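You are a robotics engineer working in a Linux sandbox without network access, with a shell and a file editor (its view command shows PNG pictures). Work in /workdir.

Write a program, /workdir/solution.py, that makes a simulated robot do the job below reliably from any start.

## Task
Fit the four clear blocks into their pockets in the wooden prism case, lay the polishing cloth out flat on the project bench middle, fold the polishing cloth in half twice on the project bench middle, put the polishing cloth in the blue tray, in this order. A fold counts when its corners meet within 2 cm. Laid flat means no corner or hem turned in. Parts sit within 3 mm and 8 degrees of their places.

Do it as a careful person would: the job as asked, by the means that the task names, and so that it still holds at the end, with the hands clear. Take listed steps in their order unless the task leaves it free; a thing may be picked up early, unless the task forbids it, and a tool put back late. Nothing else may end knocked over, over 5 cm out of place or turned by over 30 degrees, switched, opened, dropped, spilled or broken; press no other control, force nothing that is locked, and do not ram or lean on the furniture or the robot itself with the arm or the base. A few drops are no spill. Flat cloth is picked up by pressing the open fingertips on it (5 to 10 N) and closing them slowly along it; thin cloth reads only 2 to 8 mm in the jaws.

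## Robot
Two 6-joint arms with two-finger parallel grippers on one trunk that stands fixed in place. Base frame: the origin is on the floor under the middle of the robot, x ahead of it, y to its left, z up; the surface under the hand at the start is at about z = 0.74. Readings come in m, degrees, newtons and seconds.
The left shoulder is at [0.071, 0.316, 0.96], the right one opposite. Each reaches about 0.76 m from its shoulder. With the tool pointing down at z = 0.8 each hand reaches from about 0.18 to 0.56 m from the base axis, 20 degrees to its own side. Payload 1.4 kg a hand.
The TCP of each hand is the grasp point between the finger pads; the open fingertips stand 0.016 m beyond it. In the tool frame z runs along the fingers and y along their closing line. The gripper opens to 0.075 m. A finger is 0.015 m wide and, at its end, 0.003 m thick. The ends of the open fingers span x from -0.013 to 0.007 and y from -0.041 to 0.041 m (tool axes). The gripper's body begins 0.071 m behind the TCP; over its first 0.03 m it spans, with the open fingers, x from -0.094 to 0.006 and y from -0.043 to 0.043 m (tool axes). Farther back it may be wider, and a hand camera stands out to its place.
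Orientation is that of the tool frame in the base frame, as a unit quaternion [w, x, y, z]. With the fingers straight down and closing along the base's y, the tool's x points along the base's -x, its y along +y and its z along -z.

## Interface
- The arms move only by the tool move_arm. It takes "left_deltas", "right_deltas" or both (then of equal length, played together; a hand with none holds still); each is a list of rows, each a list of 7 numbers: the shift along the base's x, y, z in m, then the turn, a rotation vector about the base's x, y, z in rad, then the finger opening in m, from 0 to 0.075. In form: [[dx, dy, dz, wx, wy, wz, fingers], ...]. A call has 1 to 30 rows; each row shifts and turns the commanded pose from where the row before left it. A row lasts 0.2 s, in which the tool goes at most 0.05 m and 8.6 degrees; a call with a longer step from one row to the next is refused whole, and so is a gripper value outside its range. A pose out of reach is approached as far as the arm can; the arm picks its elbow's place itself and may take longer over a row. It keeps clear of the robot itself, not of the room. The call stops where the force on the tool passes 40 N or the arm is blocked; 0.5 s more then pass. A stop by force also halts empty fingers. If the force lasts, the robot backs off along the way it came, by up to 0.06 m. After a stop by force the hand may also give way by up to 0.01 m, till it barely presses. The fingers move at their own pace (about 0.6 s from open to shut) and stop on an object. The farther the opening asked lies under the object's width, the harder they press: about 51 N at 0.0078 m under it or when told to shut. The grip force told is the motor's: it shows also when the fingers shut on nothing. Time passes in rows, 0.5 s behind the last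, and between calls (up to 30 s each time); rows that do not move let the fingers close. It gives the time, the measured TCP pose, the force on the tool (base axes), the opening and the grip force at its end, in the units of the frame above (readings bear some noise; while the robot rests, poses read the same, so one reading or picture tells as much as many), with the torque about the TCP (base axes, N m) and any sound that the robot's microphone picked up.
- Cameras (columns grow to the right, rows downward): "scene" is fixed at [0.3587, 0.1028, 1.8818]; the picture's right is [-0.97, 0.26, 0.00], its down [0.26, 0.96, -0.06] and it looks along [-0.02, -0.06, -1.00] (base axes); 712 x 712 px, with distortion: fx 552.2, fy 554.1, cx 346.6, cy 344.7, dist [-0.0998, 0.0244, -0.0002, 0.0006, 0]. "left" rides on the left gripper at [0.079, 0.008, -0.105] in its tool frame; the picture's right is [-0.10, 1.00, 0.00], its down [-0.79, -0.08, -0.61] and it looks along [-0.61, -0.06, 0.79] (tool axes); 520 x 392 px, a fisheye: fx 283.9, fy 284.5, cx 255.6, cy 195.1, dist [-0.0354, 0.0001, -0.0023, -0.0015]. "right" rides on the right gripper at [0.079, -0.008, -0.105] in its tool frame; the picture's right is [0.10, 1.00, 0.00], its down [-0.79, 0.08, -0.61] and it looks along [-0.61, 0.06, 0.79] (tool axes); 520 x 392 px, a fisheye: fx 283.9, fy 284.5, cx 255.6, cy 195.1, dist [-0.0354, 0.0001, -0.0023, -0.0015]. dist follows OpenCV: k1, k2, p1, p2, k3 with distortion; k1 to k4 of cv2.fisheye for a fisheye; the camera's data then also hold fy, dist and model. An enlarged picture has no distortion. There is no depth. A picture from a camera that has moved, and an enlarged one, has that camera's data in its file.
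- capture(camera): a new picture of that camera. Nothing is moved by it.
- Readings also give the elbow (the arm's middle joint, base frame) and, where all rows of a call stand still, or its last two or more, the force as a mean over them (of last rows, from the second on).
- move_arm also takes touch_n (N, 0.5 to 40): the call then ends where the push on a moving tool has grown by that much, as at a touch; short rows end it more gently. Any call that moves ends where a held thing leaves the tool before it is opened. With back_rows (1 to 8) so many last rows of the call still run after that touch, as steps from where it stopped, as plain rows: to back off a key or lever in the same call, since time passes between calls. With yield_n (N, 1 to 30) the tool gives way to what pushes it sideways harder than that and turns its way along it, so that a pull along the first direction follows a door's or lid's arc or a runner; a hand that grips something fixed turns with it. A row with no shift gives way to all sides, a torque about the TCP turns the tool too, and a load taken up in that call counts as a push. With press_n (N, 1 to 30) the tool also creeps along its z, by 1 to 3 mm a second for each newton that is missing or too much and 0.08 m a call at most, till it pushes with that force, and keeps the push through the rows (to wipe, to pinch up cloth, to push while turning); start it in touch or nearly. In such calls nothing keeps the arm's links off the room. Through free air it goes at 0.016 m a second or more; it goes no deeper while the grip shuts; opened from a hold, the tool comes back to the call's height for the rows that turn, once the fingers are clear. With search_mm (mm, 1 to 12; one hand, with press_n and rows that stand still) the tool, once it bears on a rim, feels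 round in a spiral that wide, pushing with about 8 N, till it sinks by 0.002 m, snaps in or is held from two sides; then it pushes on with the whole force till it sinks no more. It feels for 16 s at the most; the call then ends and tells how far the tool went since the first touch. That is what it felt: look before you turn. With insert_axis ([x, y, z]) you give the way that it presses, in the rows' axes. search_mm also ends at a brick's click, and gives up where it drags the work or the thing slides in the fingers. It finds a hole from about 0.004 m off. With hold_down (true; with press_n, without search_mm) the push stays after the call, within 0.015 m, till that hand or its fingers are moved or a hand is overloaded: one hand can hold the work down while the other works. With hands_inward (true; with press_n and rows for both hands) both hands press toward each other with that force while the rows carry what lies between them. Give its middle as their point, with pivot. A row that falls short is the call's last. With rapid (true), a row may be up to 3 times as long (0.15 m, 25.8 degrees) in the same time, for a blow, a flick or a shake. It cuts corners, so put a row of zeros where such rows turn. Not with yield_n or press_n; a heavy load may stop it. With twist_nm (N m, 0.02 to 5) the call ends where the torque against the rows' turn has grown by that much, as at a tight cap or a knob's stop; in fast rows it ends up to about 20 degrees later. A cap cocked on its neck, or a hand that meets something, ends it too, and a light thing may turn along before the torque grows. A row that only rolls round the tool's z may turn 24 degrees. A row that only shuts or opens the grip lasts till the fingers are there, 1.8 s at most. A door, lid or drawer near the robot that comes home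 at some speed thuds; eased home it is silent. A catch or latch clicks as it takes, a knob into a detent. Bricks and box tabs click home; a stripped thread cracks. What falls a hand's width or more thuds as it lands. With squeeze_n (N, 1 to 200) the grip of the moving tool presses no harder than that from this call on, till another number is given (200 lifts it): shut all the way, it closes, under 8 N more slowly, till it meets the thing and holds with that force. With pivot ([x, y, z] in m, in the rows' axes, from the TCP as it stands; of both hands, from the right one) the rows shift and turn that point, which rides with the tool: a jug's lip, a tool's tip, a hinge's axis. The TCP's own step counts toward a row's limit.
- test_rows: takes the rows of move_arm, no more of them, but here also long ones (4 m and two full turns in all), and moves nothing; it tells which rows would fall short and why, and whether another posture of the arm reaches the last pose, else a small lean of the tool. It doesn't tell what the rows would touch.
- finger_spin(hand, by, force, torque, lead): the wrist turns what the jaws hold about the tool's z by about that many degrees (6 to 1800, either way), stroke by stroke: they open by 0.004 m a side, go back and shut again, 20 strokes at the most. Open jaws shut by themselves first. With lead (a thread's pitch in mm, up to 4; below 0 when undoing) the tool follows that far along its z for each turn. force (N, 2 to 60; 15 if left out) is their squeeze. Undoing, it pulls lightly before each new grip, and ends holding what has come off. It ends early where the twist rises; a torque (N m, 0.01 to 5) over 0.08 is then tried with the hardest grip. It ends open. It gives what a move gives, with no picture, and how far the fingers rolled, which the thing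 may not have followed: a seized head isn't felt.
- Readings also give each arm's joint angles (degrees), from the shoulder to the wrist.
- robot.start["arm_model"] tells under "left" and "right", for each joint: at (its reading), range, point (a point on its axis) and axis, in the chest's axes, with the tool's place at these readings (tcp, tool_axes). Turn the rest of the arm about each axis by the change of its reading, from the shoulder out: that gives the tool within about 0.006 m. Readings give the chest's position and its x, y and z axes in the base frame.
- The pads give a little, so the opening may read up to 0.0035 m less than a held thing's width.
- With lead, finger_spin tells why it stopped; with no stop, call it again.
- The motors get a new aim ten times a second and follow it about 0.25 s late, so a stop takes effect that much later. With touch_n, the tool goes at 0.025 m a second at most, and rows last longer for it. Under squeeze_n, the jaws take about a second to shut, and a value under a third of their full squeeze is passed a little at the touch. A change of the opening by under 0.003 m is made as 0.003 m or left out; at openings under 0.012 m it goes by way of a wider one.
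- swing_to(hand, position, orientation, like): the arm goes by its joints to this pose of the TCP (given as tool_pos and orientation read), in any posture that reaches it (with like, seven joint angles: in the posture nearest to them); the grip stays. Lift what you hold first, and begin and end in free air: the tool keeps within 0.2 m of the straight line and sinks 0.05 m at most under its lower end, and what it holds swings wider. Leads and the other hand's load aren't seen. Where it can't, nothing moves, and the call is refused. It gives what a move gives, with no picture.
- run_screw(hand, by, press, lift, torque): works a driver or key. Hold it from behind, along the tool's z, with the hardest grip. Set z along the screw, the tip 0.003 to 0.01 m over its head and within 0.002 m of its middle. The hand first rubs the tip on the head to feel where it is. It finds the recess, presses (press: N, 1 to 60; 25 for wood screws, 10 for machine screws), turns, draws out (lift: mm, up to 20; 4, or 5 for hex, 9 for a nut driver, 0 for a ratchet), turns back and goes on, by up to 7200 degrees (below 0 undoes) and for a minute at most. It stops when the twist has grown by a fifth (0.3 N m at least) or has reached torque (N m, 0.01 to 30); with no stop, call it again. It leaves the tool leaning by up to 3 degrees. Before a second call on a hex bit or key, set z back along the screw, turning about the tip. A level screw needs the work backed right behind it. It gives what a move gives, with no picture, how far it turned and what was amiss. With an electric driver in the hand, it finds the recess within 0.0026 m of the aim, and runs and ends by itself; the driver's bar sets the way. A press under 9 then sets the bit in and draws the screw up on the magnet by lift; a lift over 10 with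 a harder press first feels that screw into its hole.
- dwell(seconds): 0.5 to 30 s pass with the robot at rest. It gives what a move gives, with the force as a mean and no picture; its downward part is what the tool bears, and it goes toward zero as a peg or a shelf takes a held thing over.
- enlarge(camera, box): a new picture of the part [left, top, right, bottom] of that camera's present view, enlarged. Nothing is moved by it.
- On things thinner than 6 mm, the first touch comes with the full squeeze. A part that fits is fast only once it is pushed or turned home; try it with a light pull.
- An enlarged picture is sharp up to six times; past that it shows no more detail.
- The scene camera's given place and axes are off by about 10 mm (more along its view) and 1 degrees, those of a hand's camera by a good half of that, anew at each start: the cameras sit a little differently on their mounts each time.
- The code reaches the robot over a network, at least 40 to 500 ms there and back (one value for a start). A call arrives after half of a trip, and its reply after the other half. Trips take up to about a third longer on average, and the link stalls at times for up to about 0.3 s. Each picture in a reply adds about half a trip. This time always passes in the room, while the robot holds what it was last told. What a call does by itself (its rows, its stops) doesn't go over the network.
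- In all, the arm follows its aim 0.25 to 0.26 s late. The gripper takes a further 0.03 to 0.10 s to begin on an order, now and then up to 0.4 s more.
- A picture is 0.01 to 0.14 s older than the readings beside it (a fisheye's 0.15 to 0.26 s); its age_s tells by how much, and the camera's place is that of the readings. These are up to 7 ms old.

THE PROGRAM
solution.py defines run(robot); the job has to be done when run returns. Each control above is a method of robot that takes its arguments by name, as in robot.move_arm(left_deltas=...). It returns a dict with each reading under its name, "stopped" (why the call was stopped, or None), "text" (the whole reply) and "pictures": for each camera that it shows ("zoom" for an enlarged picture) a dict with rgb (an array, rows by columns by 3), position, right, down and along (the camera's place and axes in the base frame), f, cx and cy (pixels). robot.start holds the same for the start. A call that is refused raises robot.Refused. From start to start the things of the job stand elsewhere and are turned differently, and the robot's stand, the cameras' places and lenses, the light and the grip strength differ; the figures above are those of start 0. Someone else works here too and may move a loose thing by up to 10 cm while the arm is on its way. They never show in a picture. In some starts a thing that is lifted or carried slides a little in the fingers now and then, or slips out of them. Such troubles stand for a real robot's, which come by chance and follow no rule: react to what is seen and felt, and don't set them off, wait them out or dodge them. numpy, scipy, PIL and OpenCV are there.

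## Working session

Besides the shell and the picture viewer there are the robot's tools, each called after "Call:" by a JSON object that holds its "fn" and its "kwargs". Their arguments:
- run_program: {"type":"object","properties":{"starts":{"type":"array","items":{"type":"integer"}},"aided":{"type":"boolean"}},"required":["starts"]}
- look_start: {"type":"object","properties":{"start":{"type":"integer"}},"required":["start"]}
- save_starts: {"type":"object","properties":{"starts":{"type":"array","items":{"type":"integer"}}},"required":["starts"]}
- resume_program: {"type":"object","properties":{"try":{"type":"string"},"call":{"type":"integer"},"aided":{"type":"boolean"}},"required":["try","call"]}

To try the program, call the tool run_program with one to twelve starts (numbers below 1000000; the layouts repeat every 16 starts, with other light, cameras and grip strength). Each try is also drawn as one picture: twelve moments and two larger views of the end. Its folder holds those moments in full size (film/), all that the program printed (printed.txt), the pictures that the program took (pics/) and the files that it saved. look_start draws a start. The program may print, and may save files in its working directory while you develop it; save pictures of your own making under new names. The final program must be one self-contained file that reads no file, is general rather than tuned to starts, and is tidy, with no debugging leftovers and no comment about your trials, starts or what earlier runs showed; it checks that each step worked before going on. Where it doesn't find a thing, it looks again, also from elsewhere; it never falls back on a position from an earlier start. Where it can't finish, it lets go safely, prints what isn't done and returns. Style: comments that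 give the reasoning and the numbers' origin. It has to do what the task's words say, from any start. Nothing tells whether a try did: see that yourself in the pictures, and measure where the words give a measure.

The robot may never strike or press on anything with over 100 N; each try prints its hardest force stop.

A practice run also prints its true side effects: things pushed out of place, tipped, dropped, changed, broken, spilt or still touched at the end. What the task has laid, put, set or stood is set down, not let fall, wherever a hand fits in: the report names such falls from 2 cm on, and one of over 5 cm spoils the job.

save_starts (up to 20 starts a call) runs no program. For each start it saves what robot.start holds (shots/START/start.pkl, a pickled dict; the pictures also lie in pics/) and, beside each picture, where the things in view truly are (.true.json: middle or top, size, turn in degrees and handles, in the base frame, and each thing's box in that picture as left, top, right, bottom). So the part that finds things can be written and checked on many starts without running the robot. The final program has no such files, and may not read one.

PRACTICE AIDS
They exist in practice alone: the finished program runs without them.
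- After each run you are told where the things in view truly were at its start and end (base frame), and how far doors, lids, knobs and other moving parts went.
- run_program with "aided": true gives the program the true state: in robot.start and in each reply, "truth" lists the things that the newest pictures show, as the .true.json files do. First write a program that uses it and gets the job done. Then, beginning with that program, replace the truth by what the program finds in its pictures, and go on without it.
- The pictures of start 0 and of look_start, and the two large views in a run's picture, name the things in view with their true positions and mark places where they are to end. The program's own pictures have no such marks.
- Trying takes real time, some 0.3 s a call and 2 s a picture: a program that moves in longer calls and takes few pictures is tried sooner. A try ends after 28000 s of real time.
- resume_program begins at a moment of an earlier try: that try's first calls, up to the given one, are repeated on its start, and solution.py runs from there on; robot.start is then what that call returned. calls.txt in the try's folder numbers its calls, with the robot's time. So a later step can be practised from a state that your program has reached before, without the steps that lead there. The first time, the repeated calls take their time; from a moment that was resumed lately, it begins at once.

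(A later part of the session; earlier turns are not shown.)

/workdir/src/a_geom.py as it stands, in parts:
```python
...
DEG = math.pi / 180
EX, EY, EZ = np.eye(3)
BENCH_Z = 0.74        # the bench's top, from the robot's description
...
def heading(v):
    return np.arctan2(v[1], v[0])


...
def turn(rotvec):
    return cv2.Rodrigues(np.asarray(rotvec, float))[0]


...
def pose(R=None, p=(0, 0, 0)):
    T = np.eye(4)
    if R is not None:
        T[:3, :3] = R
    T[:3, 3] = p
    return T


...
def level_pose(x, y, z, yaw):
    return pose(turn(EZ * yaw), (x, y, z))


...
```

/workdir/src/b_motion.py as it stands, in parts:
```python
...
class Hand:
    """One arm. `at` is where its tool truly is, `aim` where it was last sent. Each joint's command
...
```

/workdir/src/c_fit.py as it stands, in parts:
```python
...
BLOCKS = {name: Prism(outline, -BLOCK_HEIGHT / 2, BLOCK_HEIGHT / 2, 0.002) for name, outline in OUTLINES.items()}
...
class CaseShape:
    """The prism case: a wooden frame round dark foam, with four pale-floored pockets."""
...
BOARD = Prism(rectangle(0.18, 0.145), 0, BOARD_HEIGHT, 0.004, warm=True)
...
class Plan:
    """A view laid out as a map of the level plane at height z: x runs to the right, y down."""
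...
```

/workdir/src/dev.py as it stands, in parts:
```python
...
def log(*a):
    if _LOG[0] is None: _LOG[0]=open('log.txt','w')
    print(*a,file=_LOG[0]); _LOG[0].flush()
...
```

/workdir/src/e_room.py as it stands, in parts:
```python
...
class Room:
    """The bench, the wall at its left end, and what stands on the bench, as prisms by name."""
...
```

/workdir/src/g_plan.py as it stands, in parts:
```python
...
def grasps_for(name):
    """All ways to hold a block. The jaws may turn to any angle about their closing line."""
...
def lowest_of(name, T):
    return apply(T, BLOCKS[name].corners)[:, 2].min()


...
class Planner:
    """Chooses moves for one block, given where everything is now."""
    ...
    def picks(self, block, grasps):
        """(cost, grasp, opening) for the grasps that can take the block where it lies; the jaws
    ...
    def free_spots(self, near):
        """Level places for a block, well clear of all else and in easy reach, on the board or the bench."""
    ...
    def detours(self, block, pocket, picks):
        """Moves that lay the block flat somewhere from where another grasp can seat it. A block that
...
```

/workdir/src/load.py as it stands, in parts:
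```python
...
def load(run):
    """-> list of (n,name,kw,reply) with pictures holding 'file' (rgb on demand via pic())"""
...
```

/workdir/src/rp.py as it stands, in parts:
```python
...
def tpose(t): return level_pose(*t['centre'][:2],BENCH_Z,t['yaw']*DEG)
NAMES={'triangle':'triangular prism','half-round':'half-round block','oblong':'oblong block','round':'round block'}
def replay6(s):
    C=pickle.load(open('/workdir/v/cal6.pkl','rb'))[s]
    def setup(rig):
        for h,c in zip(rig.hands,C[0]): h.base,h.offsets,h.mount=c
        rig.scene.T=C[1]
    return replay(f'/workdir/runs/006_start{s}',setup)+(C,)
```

```bash
cd /workdir && cat src/f_blocks.py src/g_plan.py src/dev.py src/rp.py src/t16.py src/e4.py src/load.py src/t8.py src/t15.py
```

```text
# ---------------------------------------------------------------------------
# Finding the clear blocks. They tint what lies behind them blue, so their outline is a step in
# warmth; the pose is the one whose outline has that step all round, in all views.
# ---------------------------------------------------------------------------

COARSE_BLOCKS = {name: Prism(outline, -BLOCK_HEIGHT / 2, BLOCK_HEIGHT / 2, 0.0065) for name, outline in OUTLINES.items()}


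def warmth_steps(view, blur):
    """The slope of warmth, scaled so that a clean step reads as its height. `blur` is in pixels."""
    image = cv2.GaussianBlur(warmth(view.rgb.astype(np.float32)), (0, 0), blur)
    steps = np.dstack(np.gradient(image)[::-1]) * blur * math.sqrt(2 * math.pi)
    known = np.ones(image.shape, np.float32) if view.blind is None else (view.blind == 0).astype(np.float32)
    known[[0, -1]] = known[:, [0, -1]] = 0
    return np.dstack([steps, known]).astype(np.float32)


def outline_scores(prism, R, p, views, steps):
    """For many poses (R, p) at once: the share of the outline that lies on a step, from -1 to 1."""
    points, ways, first, second = prism.wire
    found, length = np.zeros(len(p)), np.full(len(p), 2.0)
    for view, image in zip(views, steps):
        eye = np.einsum("nji,nj->ni", R, view.T[:3, 3] - p)
        pose_of, k = np.nonzero((eye @ first.T - (points * first).sum(1)) * (eye @ second.T - (points * second).sum(1)) < 0)
        rays = points[k] - eye[pose_of]
        across = np.cross(ways[k], rays) / np.linalg.norm(rays, axis=1, keepdims=True)
        across *= np.sign((across * (first + second)[k]).sum(1))[:, None]
        to_camera = (view.T[:3, :3].T @ R)[pose_of]
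        cells = np.clip(np.round(view.pixels_of(np.einsum("nij,nj->ni", to_camera, rays))), 0, view.size - 1).astype(int)
        normals = np.einsum("nij,nj->ni", to_camera[:, :2], across)
        values = image[cells[:, 1], cells[:, 0]]
        size = np.linalg.norm(normals, axis=1) + 1e-9
        step, aslant = (values[:, :2] * normals).sum(1) / size, cross2(values[:, :2], normals) / size
        # The faintest true edge, a block's near foot on the wood, is a step of about 0.04.
        found += np.bincount(pose_of, np.tanh((step - 0.7 * np.abs(aslant)) / 0.05) * size * values[:, 2], len(p))
        length += np.bincount(pose_of, size * (0.3 + 0.7 * values[:, 2]), len(p))
    return found / length


def resting_guesses(name, spot, count, random):
    """Poses in which a block may lie about a spot: on its base or a side, some propped on an edge."""
    sides = heading(sides_of(OUTLINES[name])[1].T)[random.integers(len(OUTLINES[name]), size=count)]
    if name == "half-round":
        sides[::2] = -math.pi / 2       # its one flat side is likelier than its many facets
    on_side = random.random(count) < 0.3
    props = random.uniform(-1, 1, (count, 3)) * vec(0.45, 0.45, 0) * (random.random((count, 1)) < 0.5)
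    R = (Rotation.from_rotvec(props) * Rotation.from_euler(
        "zyz", np.c_[-sides, on_side * math.pi / 2, random.uniform(0, 2 * math.pi, count)])).as_matrix()
    heights = BENCH_Z + BOARD_HEIGHT * (random.random(count) < 0.5) - (R[:, 2] @ BLOCKS[name].corners.T).min(1)
    return R, at_height(spot[:2] + random.normal(0, 0.007, (count, 2)), heights)


def best_pose(name, R, p, views, stages, random, spreads=FREE, axes=np.eye(3)):
    """Breeds the guesses (R, p) toward the best outline score. `stages` lists (blur in m, the
    views' steps at that blur). Gives the pose and its score."""
    for blur, steps in stages:
        for _ in range(3):
            scores = outline_scores(COARSE_BLOCKS[name], R, p, views, steps)
            best = np.argsort(-scores)[:40]
            parents = best[(random.random(400) ** 2 * len(best)).astype(int)]
            change = random.normal(0, 1, (400, 6)) * spreads * blur * random.uniform(0.2, 1.2, (400, 1))
            R = np.r_[R[best], Rotation.from_rotvec(change[:, 3:] @ axes.T / 0.02).as_matrix() @ R[parents]]
            p = np.r_[p[best], p[parents] + change[:, :3] @ axes.T]
    return pose(R[0], p[0]), scores.max()


def stages_for(views, spot, blurs=(0.003, 0.0015, 0.0008)):
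    scales = [view.f[0] / np.linalg.norm(view.T[:3, 3] - spot) for view in views]
    return [(blur, [warmth_steps(view, max(1.2, blur * scale)) for view, scale in zip(views, scales)]) for blur in blurs]


def upright(T):
    """The same block with its own z upward: each outline is its own mirror image in x."""
    return T if T[2, 2] >= 0 else T @ pose(turn(EY * math.pi))


def identify(names, spot, views, random):
    """Each named block's best pose about a spot, as {name: (share of its edges found, pose)}."""
    stages, results = stages_for(views, spot), {}
    for name in names:
        starts = [best_pose(name, *resting_guesses(name, spot, 5000, random), views, stages, random)[0]]
        if name == "oblong":        # on its side it is only 2 mm narrower and higher: try both
            starts.append(starts[0] @ pose(turn(EX * math.pi / 2)))
        T, share = max((fit_shape(BLOCKS[name], T, views, (0.002, 0.0012, 0.0008, 0.0006)) for T in starts), key=lambda fit: fit[1])
        results[name] = share, upright(T)
    return results


# ---------------------------------------------------------------------------
# Planning how to take a block and where to put it
# ---------------------------------------------------------------------------

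PAD = vec(0.0004, 0, 0.009)     # the middle of the pad's last 14 mm (tool axes)
EVEN_LEAN = 18 * DEG            # at this lean the wedge of a finger stands symmetric
CARRY_HEIGHT = 0.046            # over the blocks on the board, and low enough for a slip to do no harm
# A seated block stands 11 mm deep in the foam; the fingertips keep 2.5 mm over that.
TIP_LEVEL = -BLOCK_HEIGHT / 2 + 0.0135

# For each block: the heading of a closing line, a point on it midway between the jaws, the width
# there, and a cost for how poorly it holds. The half-round's corners come last.
JAW_LINES = {
    "triangle": [(a, along(a) * 0.0075, 0.045, 0.0) for a in vec(90, 210, 330) * DEG],
    "half-round": [(90 * DEG, EY * 0.002, 0.028, 0.0), (0.0, EY * -0.0105, 0.056, 4.0)],
    "oblong": [(90 * DEG, np.zeros(3), 0.028, 0.0), (0.0, np.zeros(3), 0.056, 0.3)],
    "round": [(a, np.zeros(3), 0.0373, 0.0) for a in np.arange(11.25, 180, 22.5) * DEG],
}

Grasp = namedtuple("Grasp", "tool width cost seats")    # tool: in the block's frame; seats: leaves its foot free
Move = namedtuple("Move", "cost grasp opening goal seats")


@functools.cache
def grasps_for(name):
    """All ways to hold a block. The jaws may turn to any angle about their closing line."""
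    # Each line: its direction, middle, width and cost, and a direction in which the fingertips are to
    # end at a given level.
    lines = [(along(angle), middle, width, cost, EZ, TIP_LEVEL) for angle, middle, width, cost in JAW_LINES[name]]
    # To turn over a block that lies on its side: by its ends at half height, or by its two bases.
    if name == "half-round":
        lines.append((EX, np.zeros(3), 0.056, 2.0, EY, -0.0108))
    else:
        lines += [(axis, middle, width, cost + 0.5, None, None) for axis, middle, width, cost, _, _ in lines]
    lines.append((EZ, np.zeros(3), BLOCK_HEIGHT, 3.0, None, None))
    grasps = []
    for axis, middle, width, cost, up, level in lines:
        for y, angle in itertools.product((axis, -axis), np.arange(0, 360, 6) * DEG):
            z = turn(y * angle) @ (EX if axis is EZ else -EZ)
            R = np.array([np.cross(y, z), y, z]).T
            tool = pose(R, middle - R @ PAD)
            if up is not None:
                tool = shifted(tool, up * (level - (apply(tool, FINGER[:4]) @ up).min()))
            if up is None or z @ up < -0.65:
                grasps.append(Grasp(tool, width, cost, up is EZ))
    return grasps


def way_out(T):
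    """Upward, as nearly as that keeps the jaws in the planes of what they straddle."""
    return unit(EZ - T[:3, 1] * T[2, 1])


def lowest_of(name, T):
    return apply(T, BLOCKS[name].corners)[:, 2].min()


def pose_cost(room, hand, T, opening, ignore):
    """How awkward it is to come down to the tool pose T with this opening; infinite if it can't be."""
    if T[2, 2] > -0.45:
        return math.inf
    above = shifted(T, way_out(T) * 0.04)
    slack = min(spare(hand.joints(T)), spare(hand.joints(above)))
    if slack < 2 * DEG:
        return math.inf
    fingers = finger_points(opening)
    tips = room.clearance(apply(T, fingers), ignore)
    if tips < 0.0003:
        return math.inf
    tips = min(tips + 0.004, room.clearance(apply(between(T, above, 0.3), fingers), ignore))
    body = room.body_clearance(hand, T)
    if tips < 0.001 or body < 0.005 or not clear_of_itself(hand.joints(T)):
        return math.inf
    lean = math.atan2(-T[2, 0], -T[2, 2])
    return (((lean - EVEN_LEAN / 2) / (25 * DEG)) ** 2 + max(0, 1 - slack / (15 * DEG)) * 1.5
            + max(0, 1 - body / 0.025) * 2 + max(0, 1 - tips / 0.004) + (T[2, 1] / 0.5) ** 2)


class Planner:
    """Chooses moves for one block, given where everything is now."""

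    def __init__(self, room, hand, name):
        self.room, self.hand, self.name, self.known = room, hand, name, {}

    def cost(self, T, opening):
        key = (np.round(T[:3] * 2000).astype(int).tobytes(), round(opening, 4))
            self.known[key] = pose_cost(self.room, self.hand, T, opening, (self.name,))

    def picks(self, block, grasps):
        """(cost, grasp, opening) for the grasps that can take the block where it lies; the jaws
        come down 8 mm wide of it on each side, or 4 mm where it is tight."""
        found = []
        for grasp in grasps:
            for extra, surcharge in ((0.016, 0.0), (0.008, 1.0)):
                cost = self.cost(block @ grasp.tool, grasp.width + extra)
                if cost < math.inf:
                    found.append((cost + grasp.cost + surcharge, grasp, grasp.width + extra))
                    break
        return sorted(found, key=lambda pick: pick[0])

    def seatings(self, grasp, pocket):
        """(cost, the block's pose) for each way round in which this grasp can seat it."""
        count = SYMMETRY[self.name]
        goals = [pocket @ pose(turn(EZ * 2 * math.pi * i / count)) for i in range(count)]
        costs = [(self.cost(goal @ grasp.tool, grasp.width + 0.006), goal) for goal in goals]
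        return [(cost, goal) for cost, goal in costs if cost < math.inf]

    def roll_cost(self, A, B):
        return abs(self.hand.joints(A)[5] - self.hand.joints(B)[5]) / (180 * DEG)

    def direct_moves(self, block, pocket):
        grasps = [grasp for grasp in grasps_for(self.name) if grasp.seats]
        return sorted((Move(cost + seating + self.roll_cost(block @ grasp.tool, goal @ grasp.tool), grasp, opening, goal, True)
                       for cost, grasp, opening in self.picks(block, grasps)
                       for seating, goal in self.seatings(grasp, pocket)), key=lambda move: move.cost)

    def free_spots(self, near):
        """Level places for a block, well clear of all else and in easy reach, on the board or the bench."""
        room, spots = self.room, []
        for x, y in itertools.product(np.arange(room.front + 0.06, room.front + 0.42, 0.02), np.arange(0.15, room.left - 0.1, 0.02)):
            on_board = "board" in room.things and BOARD.distance(apply(inverse(room.things["board"][1]), vec(x, y, BENCH_Z))) <= 0 \
                and outside_by(BOARD.outline, apply(inverse(room.things["board"][1]), vec(x, y, 0))) < -0.03
            spot = vec(x, y, BENCH_Z + BOARD_HEIGHT * on_board)
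            ring = at_height(np.r_[arc(0.035, 0, 315, 7), [[0, 0]]], 0.005) + spot
            space = room.clearance(ring, (self.name, "board") if on_board else (self.name,), bench=False)
            if space > 0.012:
                reach = np.linalg.norm(spot[:2] - self.hand.shoulder[:2])
                spots.append((((reach - 0.38) / 0.1) ** 2 + np.linalg.norm(spot - near) * 3 + (0.03 - space) * 60, spot))
        chosen = []
        for cost, spot in sorted(spots, key=lambda item: item[0]):
            if len(chosen) < 5 and all(np.linalg.norm(spot - other) > 0.06 for _, other in chosen):
                chosen.append((cost, spot))
        return chosen

    def detours(self, block, pocket, picks):
        """Moves that lay the block flat somewhere from where another grasp can seat it. A block that
        is turned over may be let go on its edge up to 30 degrees short: it then settles by itself."""
        seating = [(min(cost for cost, _ in found) + grasp.cost, grasp) for grasp in grasps_for(self.name)
                   if grasp.seats for found in [self.seatings(grasp, pocket)] if found]
        seating = sorted(seating, key=lambda item: item[0])[:12]
        tilts = [np.eye(3)]
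        if block[2, 2] < 0.7:
            down = block[:3, :3].T @ -EZ
            tilts += [turn(unit(np.cross(down, -EZ)) * -angle) for angle in vec(10, 20, 30) * DEG]
        moves = []
        for (spot_cost, spot), yaw in itertools.product(self.free_spots(block[:3, 3]), np.arange(0, 360, 30) * DEG):
            flat = level_pose(spot[0], spot[1], spot[2] + BLOCK_HEIGHT / 2, yaw)
            onward = min((cost + self.cost(flat @ grasp.tool, grasp.width + 0.016) for cost, grasp in seating), default=9.0)
            for tilt, flip in itertools.product(tilts if onward < math.inf else [], (0, 1) if len(tilts) > 1 else (0,)):
                turned = turn(EY * math.pi * flip)
                goal = pose(flat[:3, :3] @ (turned @ tilt.T if flip else tilt), flat[:3, 3])
                goal = raised(goal, spot[2] - lowest_of(self.name, goal))
                for cost, grasp, opening in picks:
                    cost += self.cost(goal @ grasp.tool, grasp.width + 0.008) + (1 - tilt[2, 2]) * 12
                    if cost < math.inf:
                        cost += self.roll_cost(block @ grasp.tool, goal @ grasp.tool)
                        moves.append(Move(cost + onward + spot_cost + 1, grasp, opening, goal, False))
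        return sorted(moves, key=lambda move: move.cost)

    def moves(self, block, pocket):
        """The moves that bring the block nearer to its pocket, the best first."""
        moves = self.direct_moves(block, pocket)
        if not moves or moves[0].cost > 4.5:
            picks = self.picks(block, grasps_for(self.name))
            moves += self.detours(block, pocket, picks[:40] if block[2, 2] < 0.7 else picks[:8])
        return sorted(moves, key=lambda move: move.cost)

# ---- development only
import pickle as _pk, time as _tm
class Rec:
    """wraps the robot; logs all replies"""
    def __init__(s, robot):
        s.r=robot; s.start=robot.start; s.Refused=robot.Refused; s.n=0; s.f=open('log.pkl','wb'); s.truth={}
        s.keep('start',{},robot.start); s.t0=_tm.time()
    def keep(s,name,kw,r):
        for t in r.get('truth',[]): s.truth[t['name']]=t
        d={k:v for k,v in r.items() if k!='pictures'}
        d['pictures']={c:{a:b for a,b in p.items() if a!='rgb'} for c,p in r.get('pictures',{}).items()}
        _pk.dump((s.n,name,kw,d),s.f); s.f.flush()
    def note(s,name,**kw):
        _pk.dump((s.n,'note:'+name,kw,{}),s.f); s.f.flush()
    def __getattr__(s,name):
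        f=getattr(s.r,name)
        def g(**kw):
            r=f(**kw); s.n+=1; s.keep(name,kw,r); return r
        return g
np.set_printoptions(precision=4,suppress=True,linewidth=170)
_LOG=[None]
def log(*a):
    if _LOG[0] is None: _LOG[0]=open('log.txt','w')
    print(*a,file=_LOG[0]); _LOG[0].flush()
S6=vec(1e3,1e3,1e3,57.3,57.3,57.3)
def szoom(rig,c,half):
    u=rig.scene.project(vec(*c)); k=half*rig.scene.f[0]/np.linalg.norm(rig.scene.T[:3,3]-vec(*c))
    return rig.robot.enlarge(camera='scene',box=[int(v) for v in np.clip(np.r_[u-k,u+k],0,711)])
import sys,json,time,glob; sys.path.insert(0,'/workdir/src'); from load import *
for f in sorted(glob.glob('/workdir/src/[a-z]_*.py'))+['/workdir/src/dev.py']: exec(compile(open(f).read(),f,'exec'))
class Fake: pass
def replay(run,setup=None):
    L=load(run); rb=Fake(); st=dict(L[0][3]); st['pictures']={c:pic(p) for c,p in st['pictures'].items()}; rb.start=st
    rig=Rig(rb); out=[]; truth={t['name']:t for t in st.get('truth',[])}; what=None
    if setup: setup(rig)
    for n,name,kw,r in L[1:]:
        if name=='note:target': what=kw['what']
        if 'left_tool_pos' in r: rig.note(r)
        truth.update({t['name']:t for t in r.get('truth',[])})
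        if name in('capture','enlarge'):
            p=pic(list(r['pictures'].values())[0]); h={'left':rig.left,'right':rig.right}.get(kw['camera'])
            v=h.own_view(p) if h else View(p)
            if not h: v.T=rig.scene.T
            v.what=what; what=None; v.n=n; v.hand=h; v.truth=dict(truth); v.file=p['file']; out.append(v)
    return rig,out,truth
def tpose(t): return level_pose(*t['centre'][:2],BENCH_Z,t['yaw']*DEG)
NAMES={'triangle':'triangular prism','half-round':'half-round block','oblong':'oblong block','round':'round block'}
def replay6(s):
    C=pickle.load(open('/workdir/v/cal6.pkl','rb'))[s]
    def setup(rig):
        for h,c in zip(rig.hands,C[0]): h.base,h.offsets,h.mount=c
        rig.scene.T=C[1]
    return replay(f'/workdir/runs/006_start{s}',setup)+(C,)
from rp import *
T=pose(tool_axes(0.3,0.2)); print('lean check',math.atan2(-T[2,0],-T[2,2]))
CASE=CaseShape()
for s in map(int,sys.argv[1:]):
    st=pickle.load(open(f'shots/{s}/start.pkl','rb')); tr={}
    for c in ['scene','left','right']:
        for th in json.load(open(f'shots/{s}/pics/000_{c}.true.json'))['things']: tr[th['name']]=th
    z=tr['polishing cloth']['own_corners'][0]; room=Room(z[0]+0.055-0.24,z[1]-0.072+0.59); L=Hand('left',st)
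    C=tpose(tr['wooden prism case']); room.things['case']=(CASE.box,C)
    if 'prism board' in tr: room.things['board']=(BOARD,tpose(tr['prism board']))
    pk={n:C@pose(None,(*CASE.POCKETS[n],CASE.FLOOR+0.013)) for n in NAMES}; B={}
    for n,f in NAMES.items():
        if f not in tr: continue
        t=tr[f]; P=level_pose(*t['centre'],t['yaw']*DEG)
        if t['tilt']>60: P=P@pose(turn(EX*math.pi/2))
        P=P@pose(None,-(BLOCKS[n].corners.max(0)+BLOCKS[n].corners.min(0))/2); B[n]=P; room.things[n]=(BLOCKS[n],P); room.things[n+'in']=(BLOCKS[n],pk[n])
    out=[]
    for n in B:
        keep=room.things.pop(n+'in'); t0=time.time(); M=Planner(room,L,n).moves(B[n],pk[n]); room.things[n+'in']=keep
        if len(sys.argv)<6: print(s,n,np.linalg.norm(pk[n][:2,3]-L.shoulder[:2]).round(3),[(round(g.width*1e3),round(math.atan2(-(pk[n]@g.tool)[2,0],-(pk[n]@g.tool)[2,2])/DEG),round(spare(L.joints(pk[n]@g.tool))/DEG),round(room.body_clearance(L,pk[n]@g.tool)*1e3)) for g in grasps_for(n) if g.seats and spare(L.joints(pk[n]@g.tool))>-11*DEG and n in('triangle','half-round')][:9])
        if not M: out.append(f'{n} NONE'); continue
        m=M[0]; ln=lambda T:round(math.atan2(-T[2,0],-T[2,2])/DEG)
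        out.append(f"{n[:4]} {m.cost:.1f} w{m.grasp.width*1e3:.0f} l{ln(B[n]@m.grasp.tool)}"+('' if m.seats else f' DETOUR l{ln(m.goal@m.grasp.tool)} t{math.acos(min(1,abs(m.goal[2,2])))/DEG:.0f}')+f' {time.time()-t0:.0f}s')
    print(s,' | '.join(out))
def run(robot):
    robot=Rec(robot); rig=Rig(robot); L,R=rig.hands; tr=robot.truth
    rig.play({h:sweep(h.side,h.aim,resting_pose(h)) for h in rig.hands})
    log('parked',[gap(h.aim,h.at)*S6 for h in rig.hands])
    rig.look()
    z=tr['polishing cloth']['own_corners'][0]; room=Room(z[0]+0.055-0.24,z[1]-0.072+0.6)
    case=vec(*tr['wooden prism case']['centre']); tray=vec(*tr['blue tray']['centre'])
    names=['triangular prism','half-round block','oblong block','round block']
    B=np.array([tr[n]['centre'] for n in names])
    rig.look(None,ball(case,0.14)); rig.look(None,ball(tray,0.21)); rig.look(None,np.concatenate([ball(b,0.05) for b in B]))
    def go(h,T):
        s=rig.play({h:free_way(room,h,h.aim,T)})
        log(robot.n,h.side,s,(gap(h.aim,h.at)*S6).round(1))
    for h,plan in ((R,((tray,(0.3,0.38),6),(case,(0.3,0.4,0.5),3))),(L,((tray,(0.32,0.42),3),(case,(0.24,0.3),7)))):
        for target,ds,n in plan:
            P=viewpoints_round(room,h,target,ds); log(len(P))
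            if not P: continue
            for T in spread_out(h,P,n):
                go(h,T); robot.note('target',what='case' if target is case else 'tray'); rig.look(h)
        if h is R: go(R,resting_pose(R))
    for n,b in zip(names,B):
        P=viewpoints_round(room,L,b,(0.24,))
        log(n,len(P))
        if not P: continue
        for T in spread_out(L,P,2):
            go(L,T); robot.note('target',what=n); rig.look(L,ball(b,0.055))
    go(L,resting_pose(L)); rig.look()
    log(_tm.time()-robot.t0)
import pickle, glob, os, numpy as np
from PIL import Image
def load(run):
    """-> list of (n,name,kw,reply) with pictures holding 'file' (rgb on demand via pic())"""
    L=[]
    with open(os.path.join(run,'log.pkl'),'rb') as f:
        while True:
            try: L.append(pickle.load(f))
            except Exception: break
    files={}
    for f in sorted(glob.glob(run+'/pics/*.png'),key=lambda f:int(os.path.basename(f).split('_')[0])):
        files.setdefault(os.path.basename(f).split('_')[1][:-4],[]).append(f)
    need={}
    for n,name,kw,r in L:
        for c in r.get('pictures',{}): need[c]=need.get(c,0)+1
    for c in files:
        extra=len(files[c])-need.get(c,0)
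        if extra>0: files[c]=files[c][extra:]
    for n,name,kw,r in L:
        for c,p in r.get('pictures',{}).items():
            p['file']=files[c].pop(0) if files.get(c) else None
    return L
def pic(p):
    p=dict(p); p['rgb']=np.array(Image.open(p['file']).convert('RGB')); return p
def shots(L):
    """(n, camera asked for, picture, last readings, truth)"""
    out=[]; last=None; truth={}
    for n,name,kw,r in L:
        if 'left_tool_pos' in r: last=r
        truth=dict(truth); truth.update({t['name']:t for t in r.get('truth',[])})
        if name in('capture','enlarge'):
            out.append((n,kw['camera'],list(r['pictures'].values())[0],last,truth))
    return out
from rp import *
CASE=CaseShape(); ims=[]
def draw(v,shape,T,k=2,reach=3):
    im=cv2.resize(v.rgb,None,fx=k,fy=k,interpolation=cv2.INTER_CUBIC)
    p,_,_=shape.edges(apply(inverse(T),v.T[:3,3]))
    for u in v.project(apply(T,p)): cv2.circle(im,tuple(np.round((u+.5)*k-.5).astype(int)),1,(255,0,0),-1)
    if v.blind is not None:
        cs,_=cv2.findContours(cv2.resize(v.blind,None,fx=k,fy=k),cv2.RETR_LIST,cv2.CHAIN_APPROX_NONE); cv2.drawContours(im,cs,-1,(0,255,0),1)
    return im
if __name__=='__main__':
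  for s,picks in ((7,(('tray',7),('case',3))),(1,(('case',3),)),(10,(('case',2),))):
    rig,V,tr=replay(f'runs/006_start{s}'); true={'case':tpose(tr['wooden prism case']),'tray':tpose(tr['blue tray'])}
    for w,i in picks:
        v=[v for v in V if v.what==w][i]; shape=CASE if w=='case' else TRAY; T,q=sight(v,shape,true[w],0.06); ims.append(cv2.resize(draw(v,shape,T),(800,603),interpolation=cv2.INTER_AREA))
  Image.fromarray(np.vstack([np.hstack(ims[:2]),np.hstack(ims[2:])])).save('v/a.png')
from rp import *
exec(open('src/t8.py').read().split("if __name__")[0])
rng=np.random.default_rng(0); OUT={}; rows=[]
for s in map(int,sys.argv[1:]):
    rig,V,tr,C=replay6(s); ims=[]
    for name,full in NAMES.items():
        t=tr[full]; views=[V[3]]+[v for v in V if v.what==full]; c=vec(*t['centre'])+np.r_[C[4],0]
        t0=time.time(); res=identify(list(NAMES),c+np.r_[rng.normal(0,0.004,2),0],views,rng); res=sorted([(q,n,T) for n,(q,T) in res.items()],key=lambda r:-r[0]); sc,n,T=res[0]
        mid=apply(T,(BLOCKS[n].corners.max(0)+BLOCKS[n].corners.min(0))/2); cs=apply(T,BLOCKS[n].corners)[:,2]
        print(s,name,n==name,[round(float(r[0]),2) for r in res],'pos',((mid-c)*1e3).round(1),'tilt',round(math.acos(abs(T[2,2]))/DEG,1),t['tilt'],'z',((vec(cs.min(),cs.max())-t['foot_top_z'])*1e3).round(1),round(time.time()-t0,1))
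        OUT[s,name]=T; ims+=[cv2.resize(draw(v,BLOCKS[n],T,1),(200,200),interpolation=cv2.INTER_AREA) for v in views[1:]]
    rows.append(np.hstack(ims))
pickle.dump(OUT,open('v/blocks.pkl','wb')); Image.fromarray(np.vstack(rows)).save('v/a.png')
```

View /workdir/start0/pics/000_scene.png

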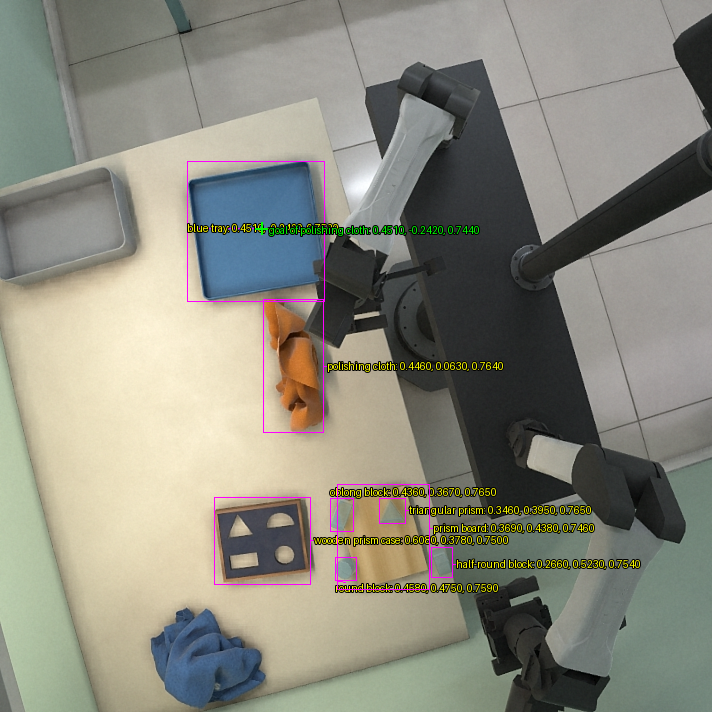

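```bash
cd /workdir && cat > src/t17.py <<'EOF'
from rp import *
CASE=CaseShape()
for s in map(int,sys.argv[1:]):
    st=pickle.load(open(f'shots/{s}/start.pkl','rb')); tr={}
    for c in ['scene','left','right']:
        for th in json.load(open(f'shots/{s}/pics/000_{c}.true.json'))['things']: tr[th['name']]=th
    print(tr['half-round block'])
    z=tr['polishing cloth']['own_corners'][0]; room=Room(z[0]+0.055-0.24,z[1]-0.072+0.59); L=Hand('left',st)
    C=tpose(tr['wooden prism case']); room.things['case']=(CASE.box,C)
    room.things['board']=(BOARD,tpose(tr['prism board']))
    B=pickle.load(open('v/blocks.pkl','rb'))
    print([k for k in B if k[0]==s])
    n='half-round'
    if (s,n) in B: print(B[s,n])
    t=tr[NAMES[n]]; P=level_pose(*t['centre'],t['yaw']*DEG)@pose(turn(EX*math.pi/2))
    P=P@pose(None,-(BLOCKS[n].corners.max(0)+BLOCKS[n].corners.min(0))/2); print(P, lowest_of(n,P))
    pk=C@pose(None,(*CASE.POCKETS[n],CASE.FLOOR+0.013))
    pl=Planner(room,L,n); picks=pl.picks(P,grasps_for(n))
    for c,g,o in picks[:50]: T=P@g.tool; print(round(c,2),g.width,o,g.seats,round(math.atan2(-T[2,0],-T[2,2])/DEG),round(heading(-T[:3,0])/DEG), T[2,3].round(4))
    print(pl.free_spots(P[:3,3]))
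    print(len(pl.detours(P,pk,picks[:40])))
EOF
python3 src/t17.py 0 10
```

```text
{'name': 'half-round block', 'centre': [0.266, 0.523, 0.754], 'size': [0.056, 0.028, 0.026], 'yaw': -86.0, 'tilt': 90, 'foot_top_z': [0.74, 0.768], 'box': [519, 109, 542, 135]}
[]
[[ 0.0698  0.     -0.9976  0.266 ]
 [-0.9976  0.     -0.0698  0.523 ]
 [ 0.      1.      0.      0.752 ]
 [ 0.      0.      0.      1.    ]] 0.74
2.01 0.056 0.07200000000000001 False 12 4 0.7581
2.01 0.056 0.07200000000000001 False 6 4 0.7577
2.13 0.056 0.07200000000000001 False 18 4 0.7583
2.13 0.056 0.07200000000000001 False 0 4 0.7572
2.36 0.056 0.07200000000000001 False 24 4 0.7583
2.36 0.056 0.07200000000000001 False -6 4 0.7572
2.71 0.056 0.07200000000000001 False 30 4 0.7581
2.71 0.056 0.07200000000000001 False -12 4 0.7571
3.01 0.026 0.041999999999999996 False 12 94 0.7609
3.01 0.026 0.041999999999999996 False 6 94 0.761
3.13 0.026 0.041999999999999996 False 0 94 0.761
3.13 0.026 0.041999999999999996 False 18 94 0.7607
3.17 0.056 0.07200000000000001 False 36 4 0.7577
3.17 0.056 0.07200000000000001 False -18 4 0.7567
3.36 0.026 0.041999999999999996 False -6 94 0.7609
3.36 0.026 0.041999999999999996 False 24 94 0.7604
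3.71 0.026 0.041999999999999996 False 30 94 0.76
3.74 0.056 0.07200000000000001 False -24 4 0.7562
3.75 0.026 0.041999999999999996 False -12 94 0.7607
4.26 0.056 0.07200000000000001 False 42 4 0.7571
4.31 0.026 0.041999999999999996 False 36 94 0.7595
4.99 0.056 0.07200000000000001 False -30 4 0.7556
5.99 0.026 0.041999999999999996 False -24 -86 0.7601
6.07 0.026 0.041999999999999996 False 42 94 0.759
6.69 0.026 0.041999999999999996 False -30 -86 0.7596
7.19 0.056 0.07200000000000001 False -36 -176 0.7547
8.31 0.026 0.041999999999999996 False -36 -86 0.759
[(np.float64(0.3542484853052554), array([0.37 , 0.49 , 0.752])), (np.float64(0.42397973001893763), array([0.31, 0.59, 0.74])), (np.float64(0.5186664586342266), array([0.41 , 0.43 , 0.752])), (np.float64(0.7509043981521094), array([0.37, 0.59, 0.74])), (np.float64(0.7627809295882295), array([0.35 , 0.43 , 0.752]))]
8
{'name': 'half-round block', 'centre': [0.263, 0.474, 0.754], 'size': [0.056, 0.028, 0.026], 'yaw': -98.0, 'tilt': 90, 'foot_top_z': [0.74, 0.768], 'box': [500, 112, 525, 141]}
[(10, 'triangle'), (10, 'half-round'), (10, 'oblong'), (10, 'round')]
[[-0.139   0.0169 -0.9902  0.2695]
 [-0.9898  0.0286  0.1394  0.4763]
 [ 0.0307  0.9994  0.0127  0.7497]
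 [ 0.      0.      0.      1.    ]]
[[-0.1392  0.     -0.9903  0.263 ]
 [-0.9903 -0.      0.1392  0.474 ]
 [ 0.      1.      0.      0.752 ]
 [ 0.      0.      0.      1.    ]] 0.74
2.01 0.056 0.07200000000000001 False 12 -8 0.7581
2.01 0.056 0.07200000000000001 False 6 -8 0.7577
2.13 0.056 0.07200000000000001 False 18 -8 0.7583
2.13 0.056 0.07200000000000001 False 0 -8 0.7572
2.36 0.056 0.07200000000000001 False 24 -8 0.7583
2.36 0.056 0.07200000000000001 False -6 -8 0.7572
2.71 0.056 0.07200000000000001 False 30 -8 0.7581
2.71 0.056 0.07200000000000001 False -12 -8 0.7571
3.01 0.026 0.041999999999999996 False 12 82 0.7609
3.01 0.026 0.041999999999999996 False 6 82 0.761
3.13 0.026 0.041999999999999996 False 0 82 0.761
3.13 0.026 0.041999999999999996 False 18 82 0.7607
3.17 0.056 0.07200000000000001 False 36 -8 0.7577
3.17 0.056 0.07200000000000001 False -18 -8 0.7567
3.36 0.026 0.041999999999999996 False -6 82 0.7609
3.36 0.026 0.041999999999999996 False 24 82 0.7604
3.71 0.026 0.041999999999999996 False -12 82 0.7607
3.71 0.026 0.041999999999999996 False 30 82 0.76
3.74 0.056 0.07200000000000001 False -24 -8 0.7562
4.17 0.026 0.041999999999999996 False -18 82 0.7604
4.17 0.026 0.041999999999999996 False 36 82 0.7595
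4.74 0.026 0.041999999999999996 False -24 82 0.7601
4.99 0.056 0.07200000000000001 False -30 -8 0.7556
5.11 0.026 0.041999999999999996 False 42 82 0.759
6.06 0.026 0.041999999999999996 False -30 82 0.7596
6.96 0.026 0.041999999999999996 False -30 -98 0.7596
7.05 0.026 0.041999999999999996 False 48 82 0.7583
8.53 0.026 0.041999999999999996 False -36 -98 0.759
9.3 0.026 0.041999999999999996 False -42 -98 0.7584
[(np.float64(0.35148732160929375), array([0.37 , 0.49 , 0.752])), (np.float64(0.4647362544177926), array([0.41 , 0.43 , 0.752])), (np.float64(0.5580331646461894), array([0.31, 0.59, 0.74])), (np.float64(0.6793029238510842), array([0.35 , 0.43 , 0.752])), (np.float64(0.7994518957379715), array([0.43, 0.27, 0.74]))]
0
```

```bash
cd /workdir && sed -i 's/tilts += \[turn(unit(np.cross(down, -EZ)) \* -angle)/tilts += [turn(unit(np.cross(down, -EZ)) * angle)/' src/g_plan.py && python3 src/t16.py 0 10 3 2 5 && cat src/t7.py src/t9.py src/t10.py src/t13.py
```

```text
lean check 0.2000000000000003
0 tria 2.0 w45 l30 0s | half 7.9 w56 l36 DETOUR l-24 t30 5s | oblo 2.7 w28 l30 0s | roun 0.3 w37 l18 1s
10 tria 0.9 w45 l24 0s | half 10.6 w56 l36 DETOUR l-24 t30 3s | oblo 0.1 w28 l12 0s | roun 0.1 w37 l6 1s
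3 tria 0.1 w45 l12 0s | half 0.3 w28 l6 0s | oblo 6.5 w56 l42 DETOUR l-18 t30 6s | roun 0.0 w37 l6 1s
2 tria 7.3 w45 l48 1s | half 4.1 w28 l6 DETOUR l6 t0 2s | oblo 2.7 w28 l36 0s | roun 0.3 w37 l18 1s
5 tria 0.5 w45 l18 0s | half 6.4 w28 l6 DETOUR l6 t0 2s | oblo 0.2 w28 l6 0s | roun 0.1 w37 l6 2s
exec(open('src/t6.py').read().split('def solve')[0])
def solve(S,true,side,w,mode=''):
    S=[x for x in S if x[0]==side and x[2]==w]; tq=[torque(x[1]) for x in S]
    sp=np.r_[vec(0.4,1.5,1.5,1.5,1.5,1.5)*DEG,[0.004]*3,[0.5*DEG]*3,[0.05,0.05,0.05 if 'z' in mode else 1e-9,5*DEG],vec(0,1,1,3,3,3)*(0.3*DEG if 'g' in mode else 1e-9)]
    def mis(x):
        x=x*sp; out=[]
        for (_,q,w,seen),t in zip(S,tq):
            k=0 if w=='case' else 1; P=true[w]; d=x[12:16]; P=level_pose(P[0,3]+d[0],P[1,3]+d[1],BENCH_Z+d[2],yaw_of(P)+d[3])
            cam=forward(side,q+x[:6]+x[16:22]*t)@nudged(MOUNT[side],x[6:12])
            c=at_height(rectangle(*[(0.114,0.18)[k]]*2),0.02)
            rays=apply(seen,c); out.append(np.cross(apply(inverse(cam)@P,c),rays)/np.linalg.norm(rays,axis=1,keepdims=True))
        return np.array(out)
    x=np.zeros(len(sp)); tr=np.ones(len(S))
    for i in range(2):
        r=least_squares(lambda x:np.r_[x,(mis(x)*tr[:,None,None]).ravel()/0.0004],x,max_nfev=6); x=r.x; e=np.linalg.norm(mis(x),axis=2).mean(1); tr=1/(1+(e/max(0.001,2*np.median(e)))**2)
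    return x*sp,e,np.sqrt(np.diag(np.linalg.inv(r.jac.T@r.jac)))*sp
for s in (1,3,5,7,10,12):
    for side,w in (('left','case'),('right','tray')):
        x,e,sd=solve(ALL[s][0],ALL[s][1],side,w,'z'); print(s,side,'e',(np.median(e)*1e3).round(2),'off',(x[:6]/DEG).round(1),'m',(x[6:12]*S6).round(1),'target',(x[12:16]*vec(1e3,1e3,1e3,57.3)).round(1),'sd',(sd[12:15]*1e3).round(1))
from rp import *
CASE=CaseShape(); DATA={}
for s in (1,3,5,7,10,12):
    rig,V,tr=replay(f'runs/006_start{s}'); true={'case':tpose(tr['wooden prism case']),'tray':tpose(tr['blue tray'])}
    V[1].what='case'; V[2].what='tray'
    V=[v for v in V if v.what in('tray','case')]
    DATA[s]=(rig,true,[(v,sight(v,TRAY if v.what=='tray' else CASE,true[v.what],0.06)[0]) for v in V])
for side,rad,tap,top in ((0.26,0.010,0,0.025),(0.257,0.01,0.0,0.025),(0.26,0.01,0.002,0.025),(0.26,0.01,0.004,0.025),(0.258,0.01,0.002,0.025),(0.259,0.01,0.001,0.024)):
    P=Prism(np.concatenate([arc(rad,90*i,90*i+90,3)+c for i,c in enumerate(rectangle(side-2*rad,side-2*rad))]),0,top,0.004,tap); es=[];qs=[];zs=[]
    for s,(rig,true,VV) in DATA.items():
        S=[]
        for v,T in VV:
            sh=P if v.what=='tray' else CASE
            T,q=fit_shape(sh,T,[v],(0.003,0.002,0.0015),vec(0.03,0.03,0.02,0.06,0.06,0.2)); S.append((v.hand,v,sh,inverse(v.T)@T))
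            if sh is P: qs.append(q)
        th={CASE:true['case'],P:true['tray']}; t0=time.time(); e=calibrate(rig,th,S); es.append([np.mean([x for x,(h,v,_,_) in zip(e,S) if h is hh]) for hh in rig.hands])
        zs.append((th[CASE][:2,3]-true['case'][:2,3])-(th[P][:2,3]-true['tray'][:2,3]))
    print(side,rad,tap,top,np.round(np.array(es)*1e3,2).T.ravel(),np.mean(qs).round(3),(np.array(zs)*1e3).round(1).T.ravel(),round(time.time()-t0,1))
exec(open('src/t6.py').read().split('def solve')[0])
# linearised model comparison: per-start parameters, marginal likelihood
def fk(side,q,E):
    T=np.eye(4)
    for i,(a,p,ax) in enumerate(zip(q,JOINT_POINTS,JOINT_AXES)):
        R=turn(ax*a); D=pose(turn(E[i,3:]),p+E[i,:3])@pose(None,-p); T=T@D@pose(R,p-R@p)
    T=T@TOOL_AT_ZERO; return T if side=='left' else MIRROR@T@MIRROR
N=dict(off=6,mount=6,tgt=6,E=36,g=6,sin=6,cos=6,play=6,sc=2,z=2); IX={}; k=0
for n,c in N.items(): IX[n]=np.arange(k,k+c); k+=c
def lin(s,side):
    S,true,_=ALL[s]; S=[x for x in S if x[0]==side]; tq=[torque(x[1]) for x in S]
    def mis(x):
        g=lambda n:x[IX[n]]; out=[]
        for (_,q,w,seen),t in zip(S,tq):
            k=0 if w=='case' else 1; P=true[w]; d=g('tgt')[3*k:3*k+3]; P=level_pose(P[0,3]+d[0],P[1,3]+d[1],BENCH_Z+g('z')[k],yaw_of(P)+d[2])
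            cam=fk(side,q+g('off')+g('g')*t+g('sin')*np.sin(q)+g('cos')*np.cos(q),g('E').reshape(6,6))@nudged(MOUNT[side],g('mount'))
            seen=seen.copy(); seen[:3,3]*=1+g('sc')[k]
            e=gap(seen,inverse(cam)@P); d=unit(seen[:3,3]); a=unit(np.cross(d,EY)); B=np.array([a,np.cross(d,a),d])
            out.append(np.r_[B@e[:3]/vec(0.0004,0.0004,0.0006),B@e[3:]/(vec(0.25,0.25,0.12)*DEG)])
        return np.concatenate(out)
    x=np.zeros(k); use=np.r_[IX['off'],IX['mount']]
    def f(y): x[use]=y; return np.r_[mis(x),y/0.01]
    x[use]=least_squares(f,np.zeros(12),max_nfev=5).x; r=mis(x); J=np.array([(mis(x+np.eye(k)[i]*1e-6)-r)/1e-6 for i in range(k)]).T
    return r-J@x,J
LIN={(s,side):lin(s,side) for s in ALL for side in('left','right')}
pickle.dump((LIN,IX,k),open('v/lin.pkl','wb'))
from rp import *
CASE=CaseShape(); CAL={}
for s in (0,1,3,5,7,9,10,12):
    rig,V,tr=replay(f'runs/006_start{s}'); true={CASE:tpose(tr['wooden prism case']),TRAY:tpose(tr['blue tray'])}
    V[1].what='case'; V[2].what='tray'; S=[]
    for v in V:
        if v.what in('tray','case'):
            sh=TRAY if v.what=='tray' else CASE; T,q=sight(v,sh,true[sh],0.06)
            if q>0.6: S.append((v.hand,v,sh,inverse(v.T)@T))
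    th=dict(true); e=calibrate(rig,th,S); z=tr['polishing cloth']['own_corners'][0]
    V[0].T=rig.scene.T; f,l=find_bench_corner(V[0]); d=th[CASE][:2,3]-true[CASE][:2,3]
    print(s,len(S),(np.median(e)*1e3).round(2),(d*1e3).round(),((vec(f-(z[0]+0.055-0.24),l-(z[1]-0.072+0.6))-d)*1e3).round())
    CAL[s]=([(h.base,h.offsets,h.mount) for h in rig.hands],rig.scene.T,th[CASE],th[TRAY],d,f,l)
pickle.dump(CAL,open('v/cal6.pkl','wb'))
for s in range(16):
    st=pickle.load(open(f'shots/{s}/start.pkl','rb')); v=View(st['pictures']['scene']); T={}
    for c in ['scene','left','right']:
        for th in json.load(open(f'shots/{s}/pics/000_{c}.true.json'))['things']: T[th['name']]=th
    z=T['polishing cloth']['own_corners'][0]; f,l=find_bench_corner(v); print(s,(vec(f-(z[0]+0.055-0.24),l-(z[1]-0.072+0.6))*1e3).round(),end='; ')
```

```bash
cd /workdir && cat > src/t18.py <<'EOF'
from rp import *
ims=[]
for s in (1,3,5,7,10,12):
    rig,V,tr,C=replay6(s); f,l=C[5],C[6]
    plan=Plan(V[0],(f-0.04,0.1),(f+0.56,0.1+0.8),0.002,BENCH_Z+0.02)
    r,g,b=np.log(cv2.GaussianBlur(plan.rgb,(0,0),1)+8).transpose(2,0,1)
    cue=g-r; cue-=np.median(cue[plan.seen&(plan.xy[...,0]>f+0.05)&(plan.xy[...,1]<l-0.05)])
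    ims.append(np.vstack([plan.rgb.astype(np.uint8),np.dstack([np.clip(128+cue*600,0,255).astype(np.uint8)]*3)]))
Image.fromarray(np.hstack(ims)).save('v/a.png')
EOF
python3 src/t18.py
```

```text
(no output)
```

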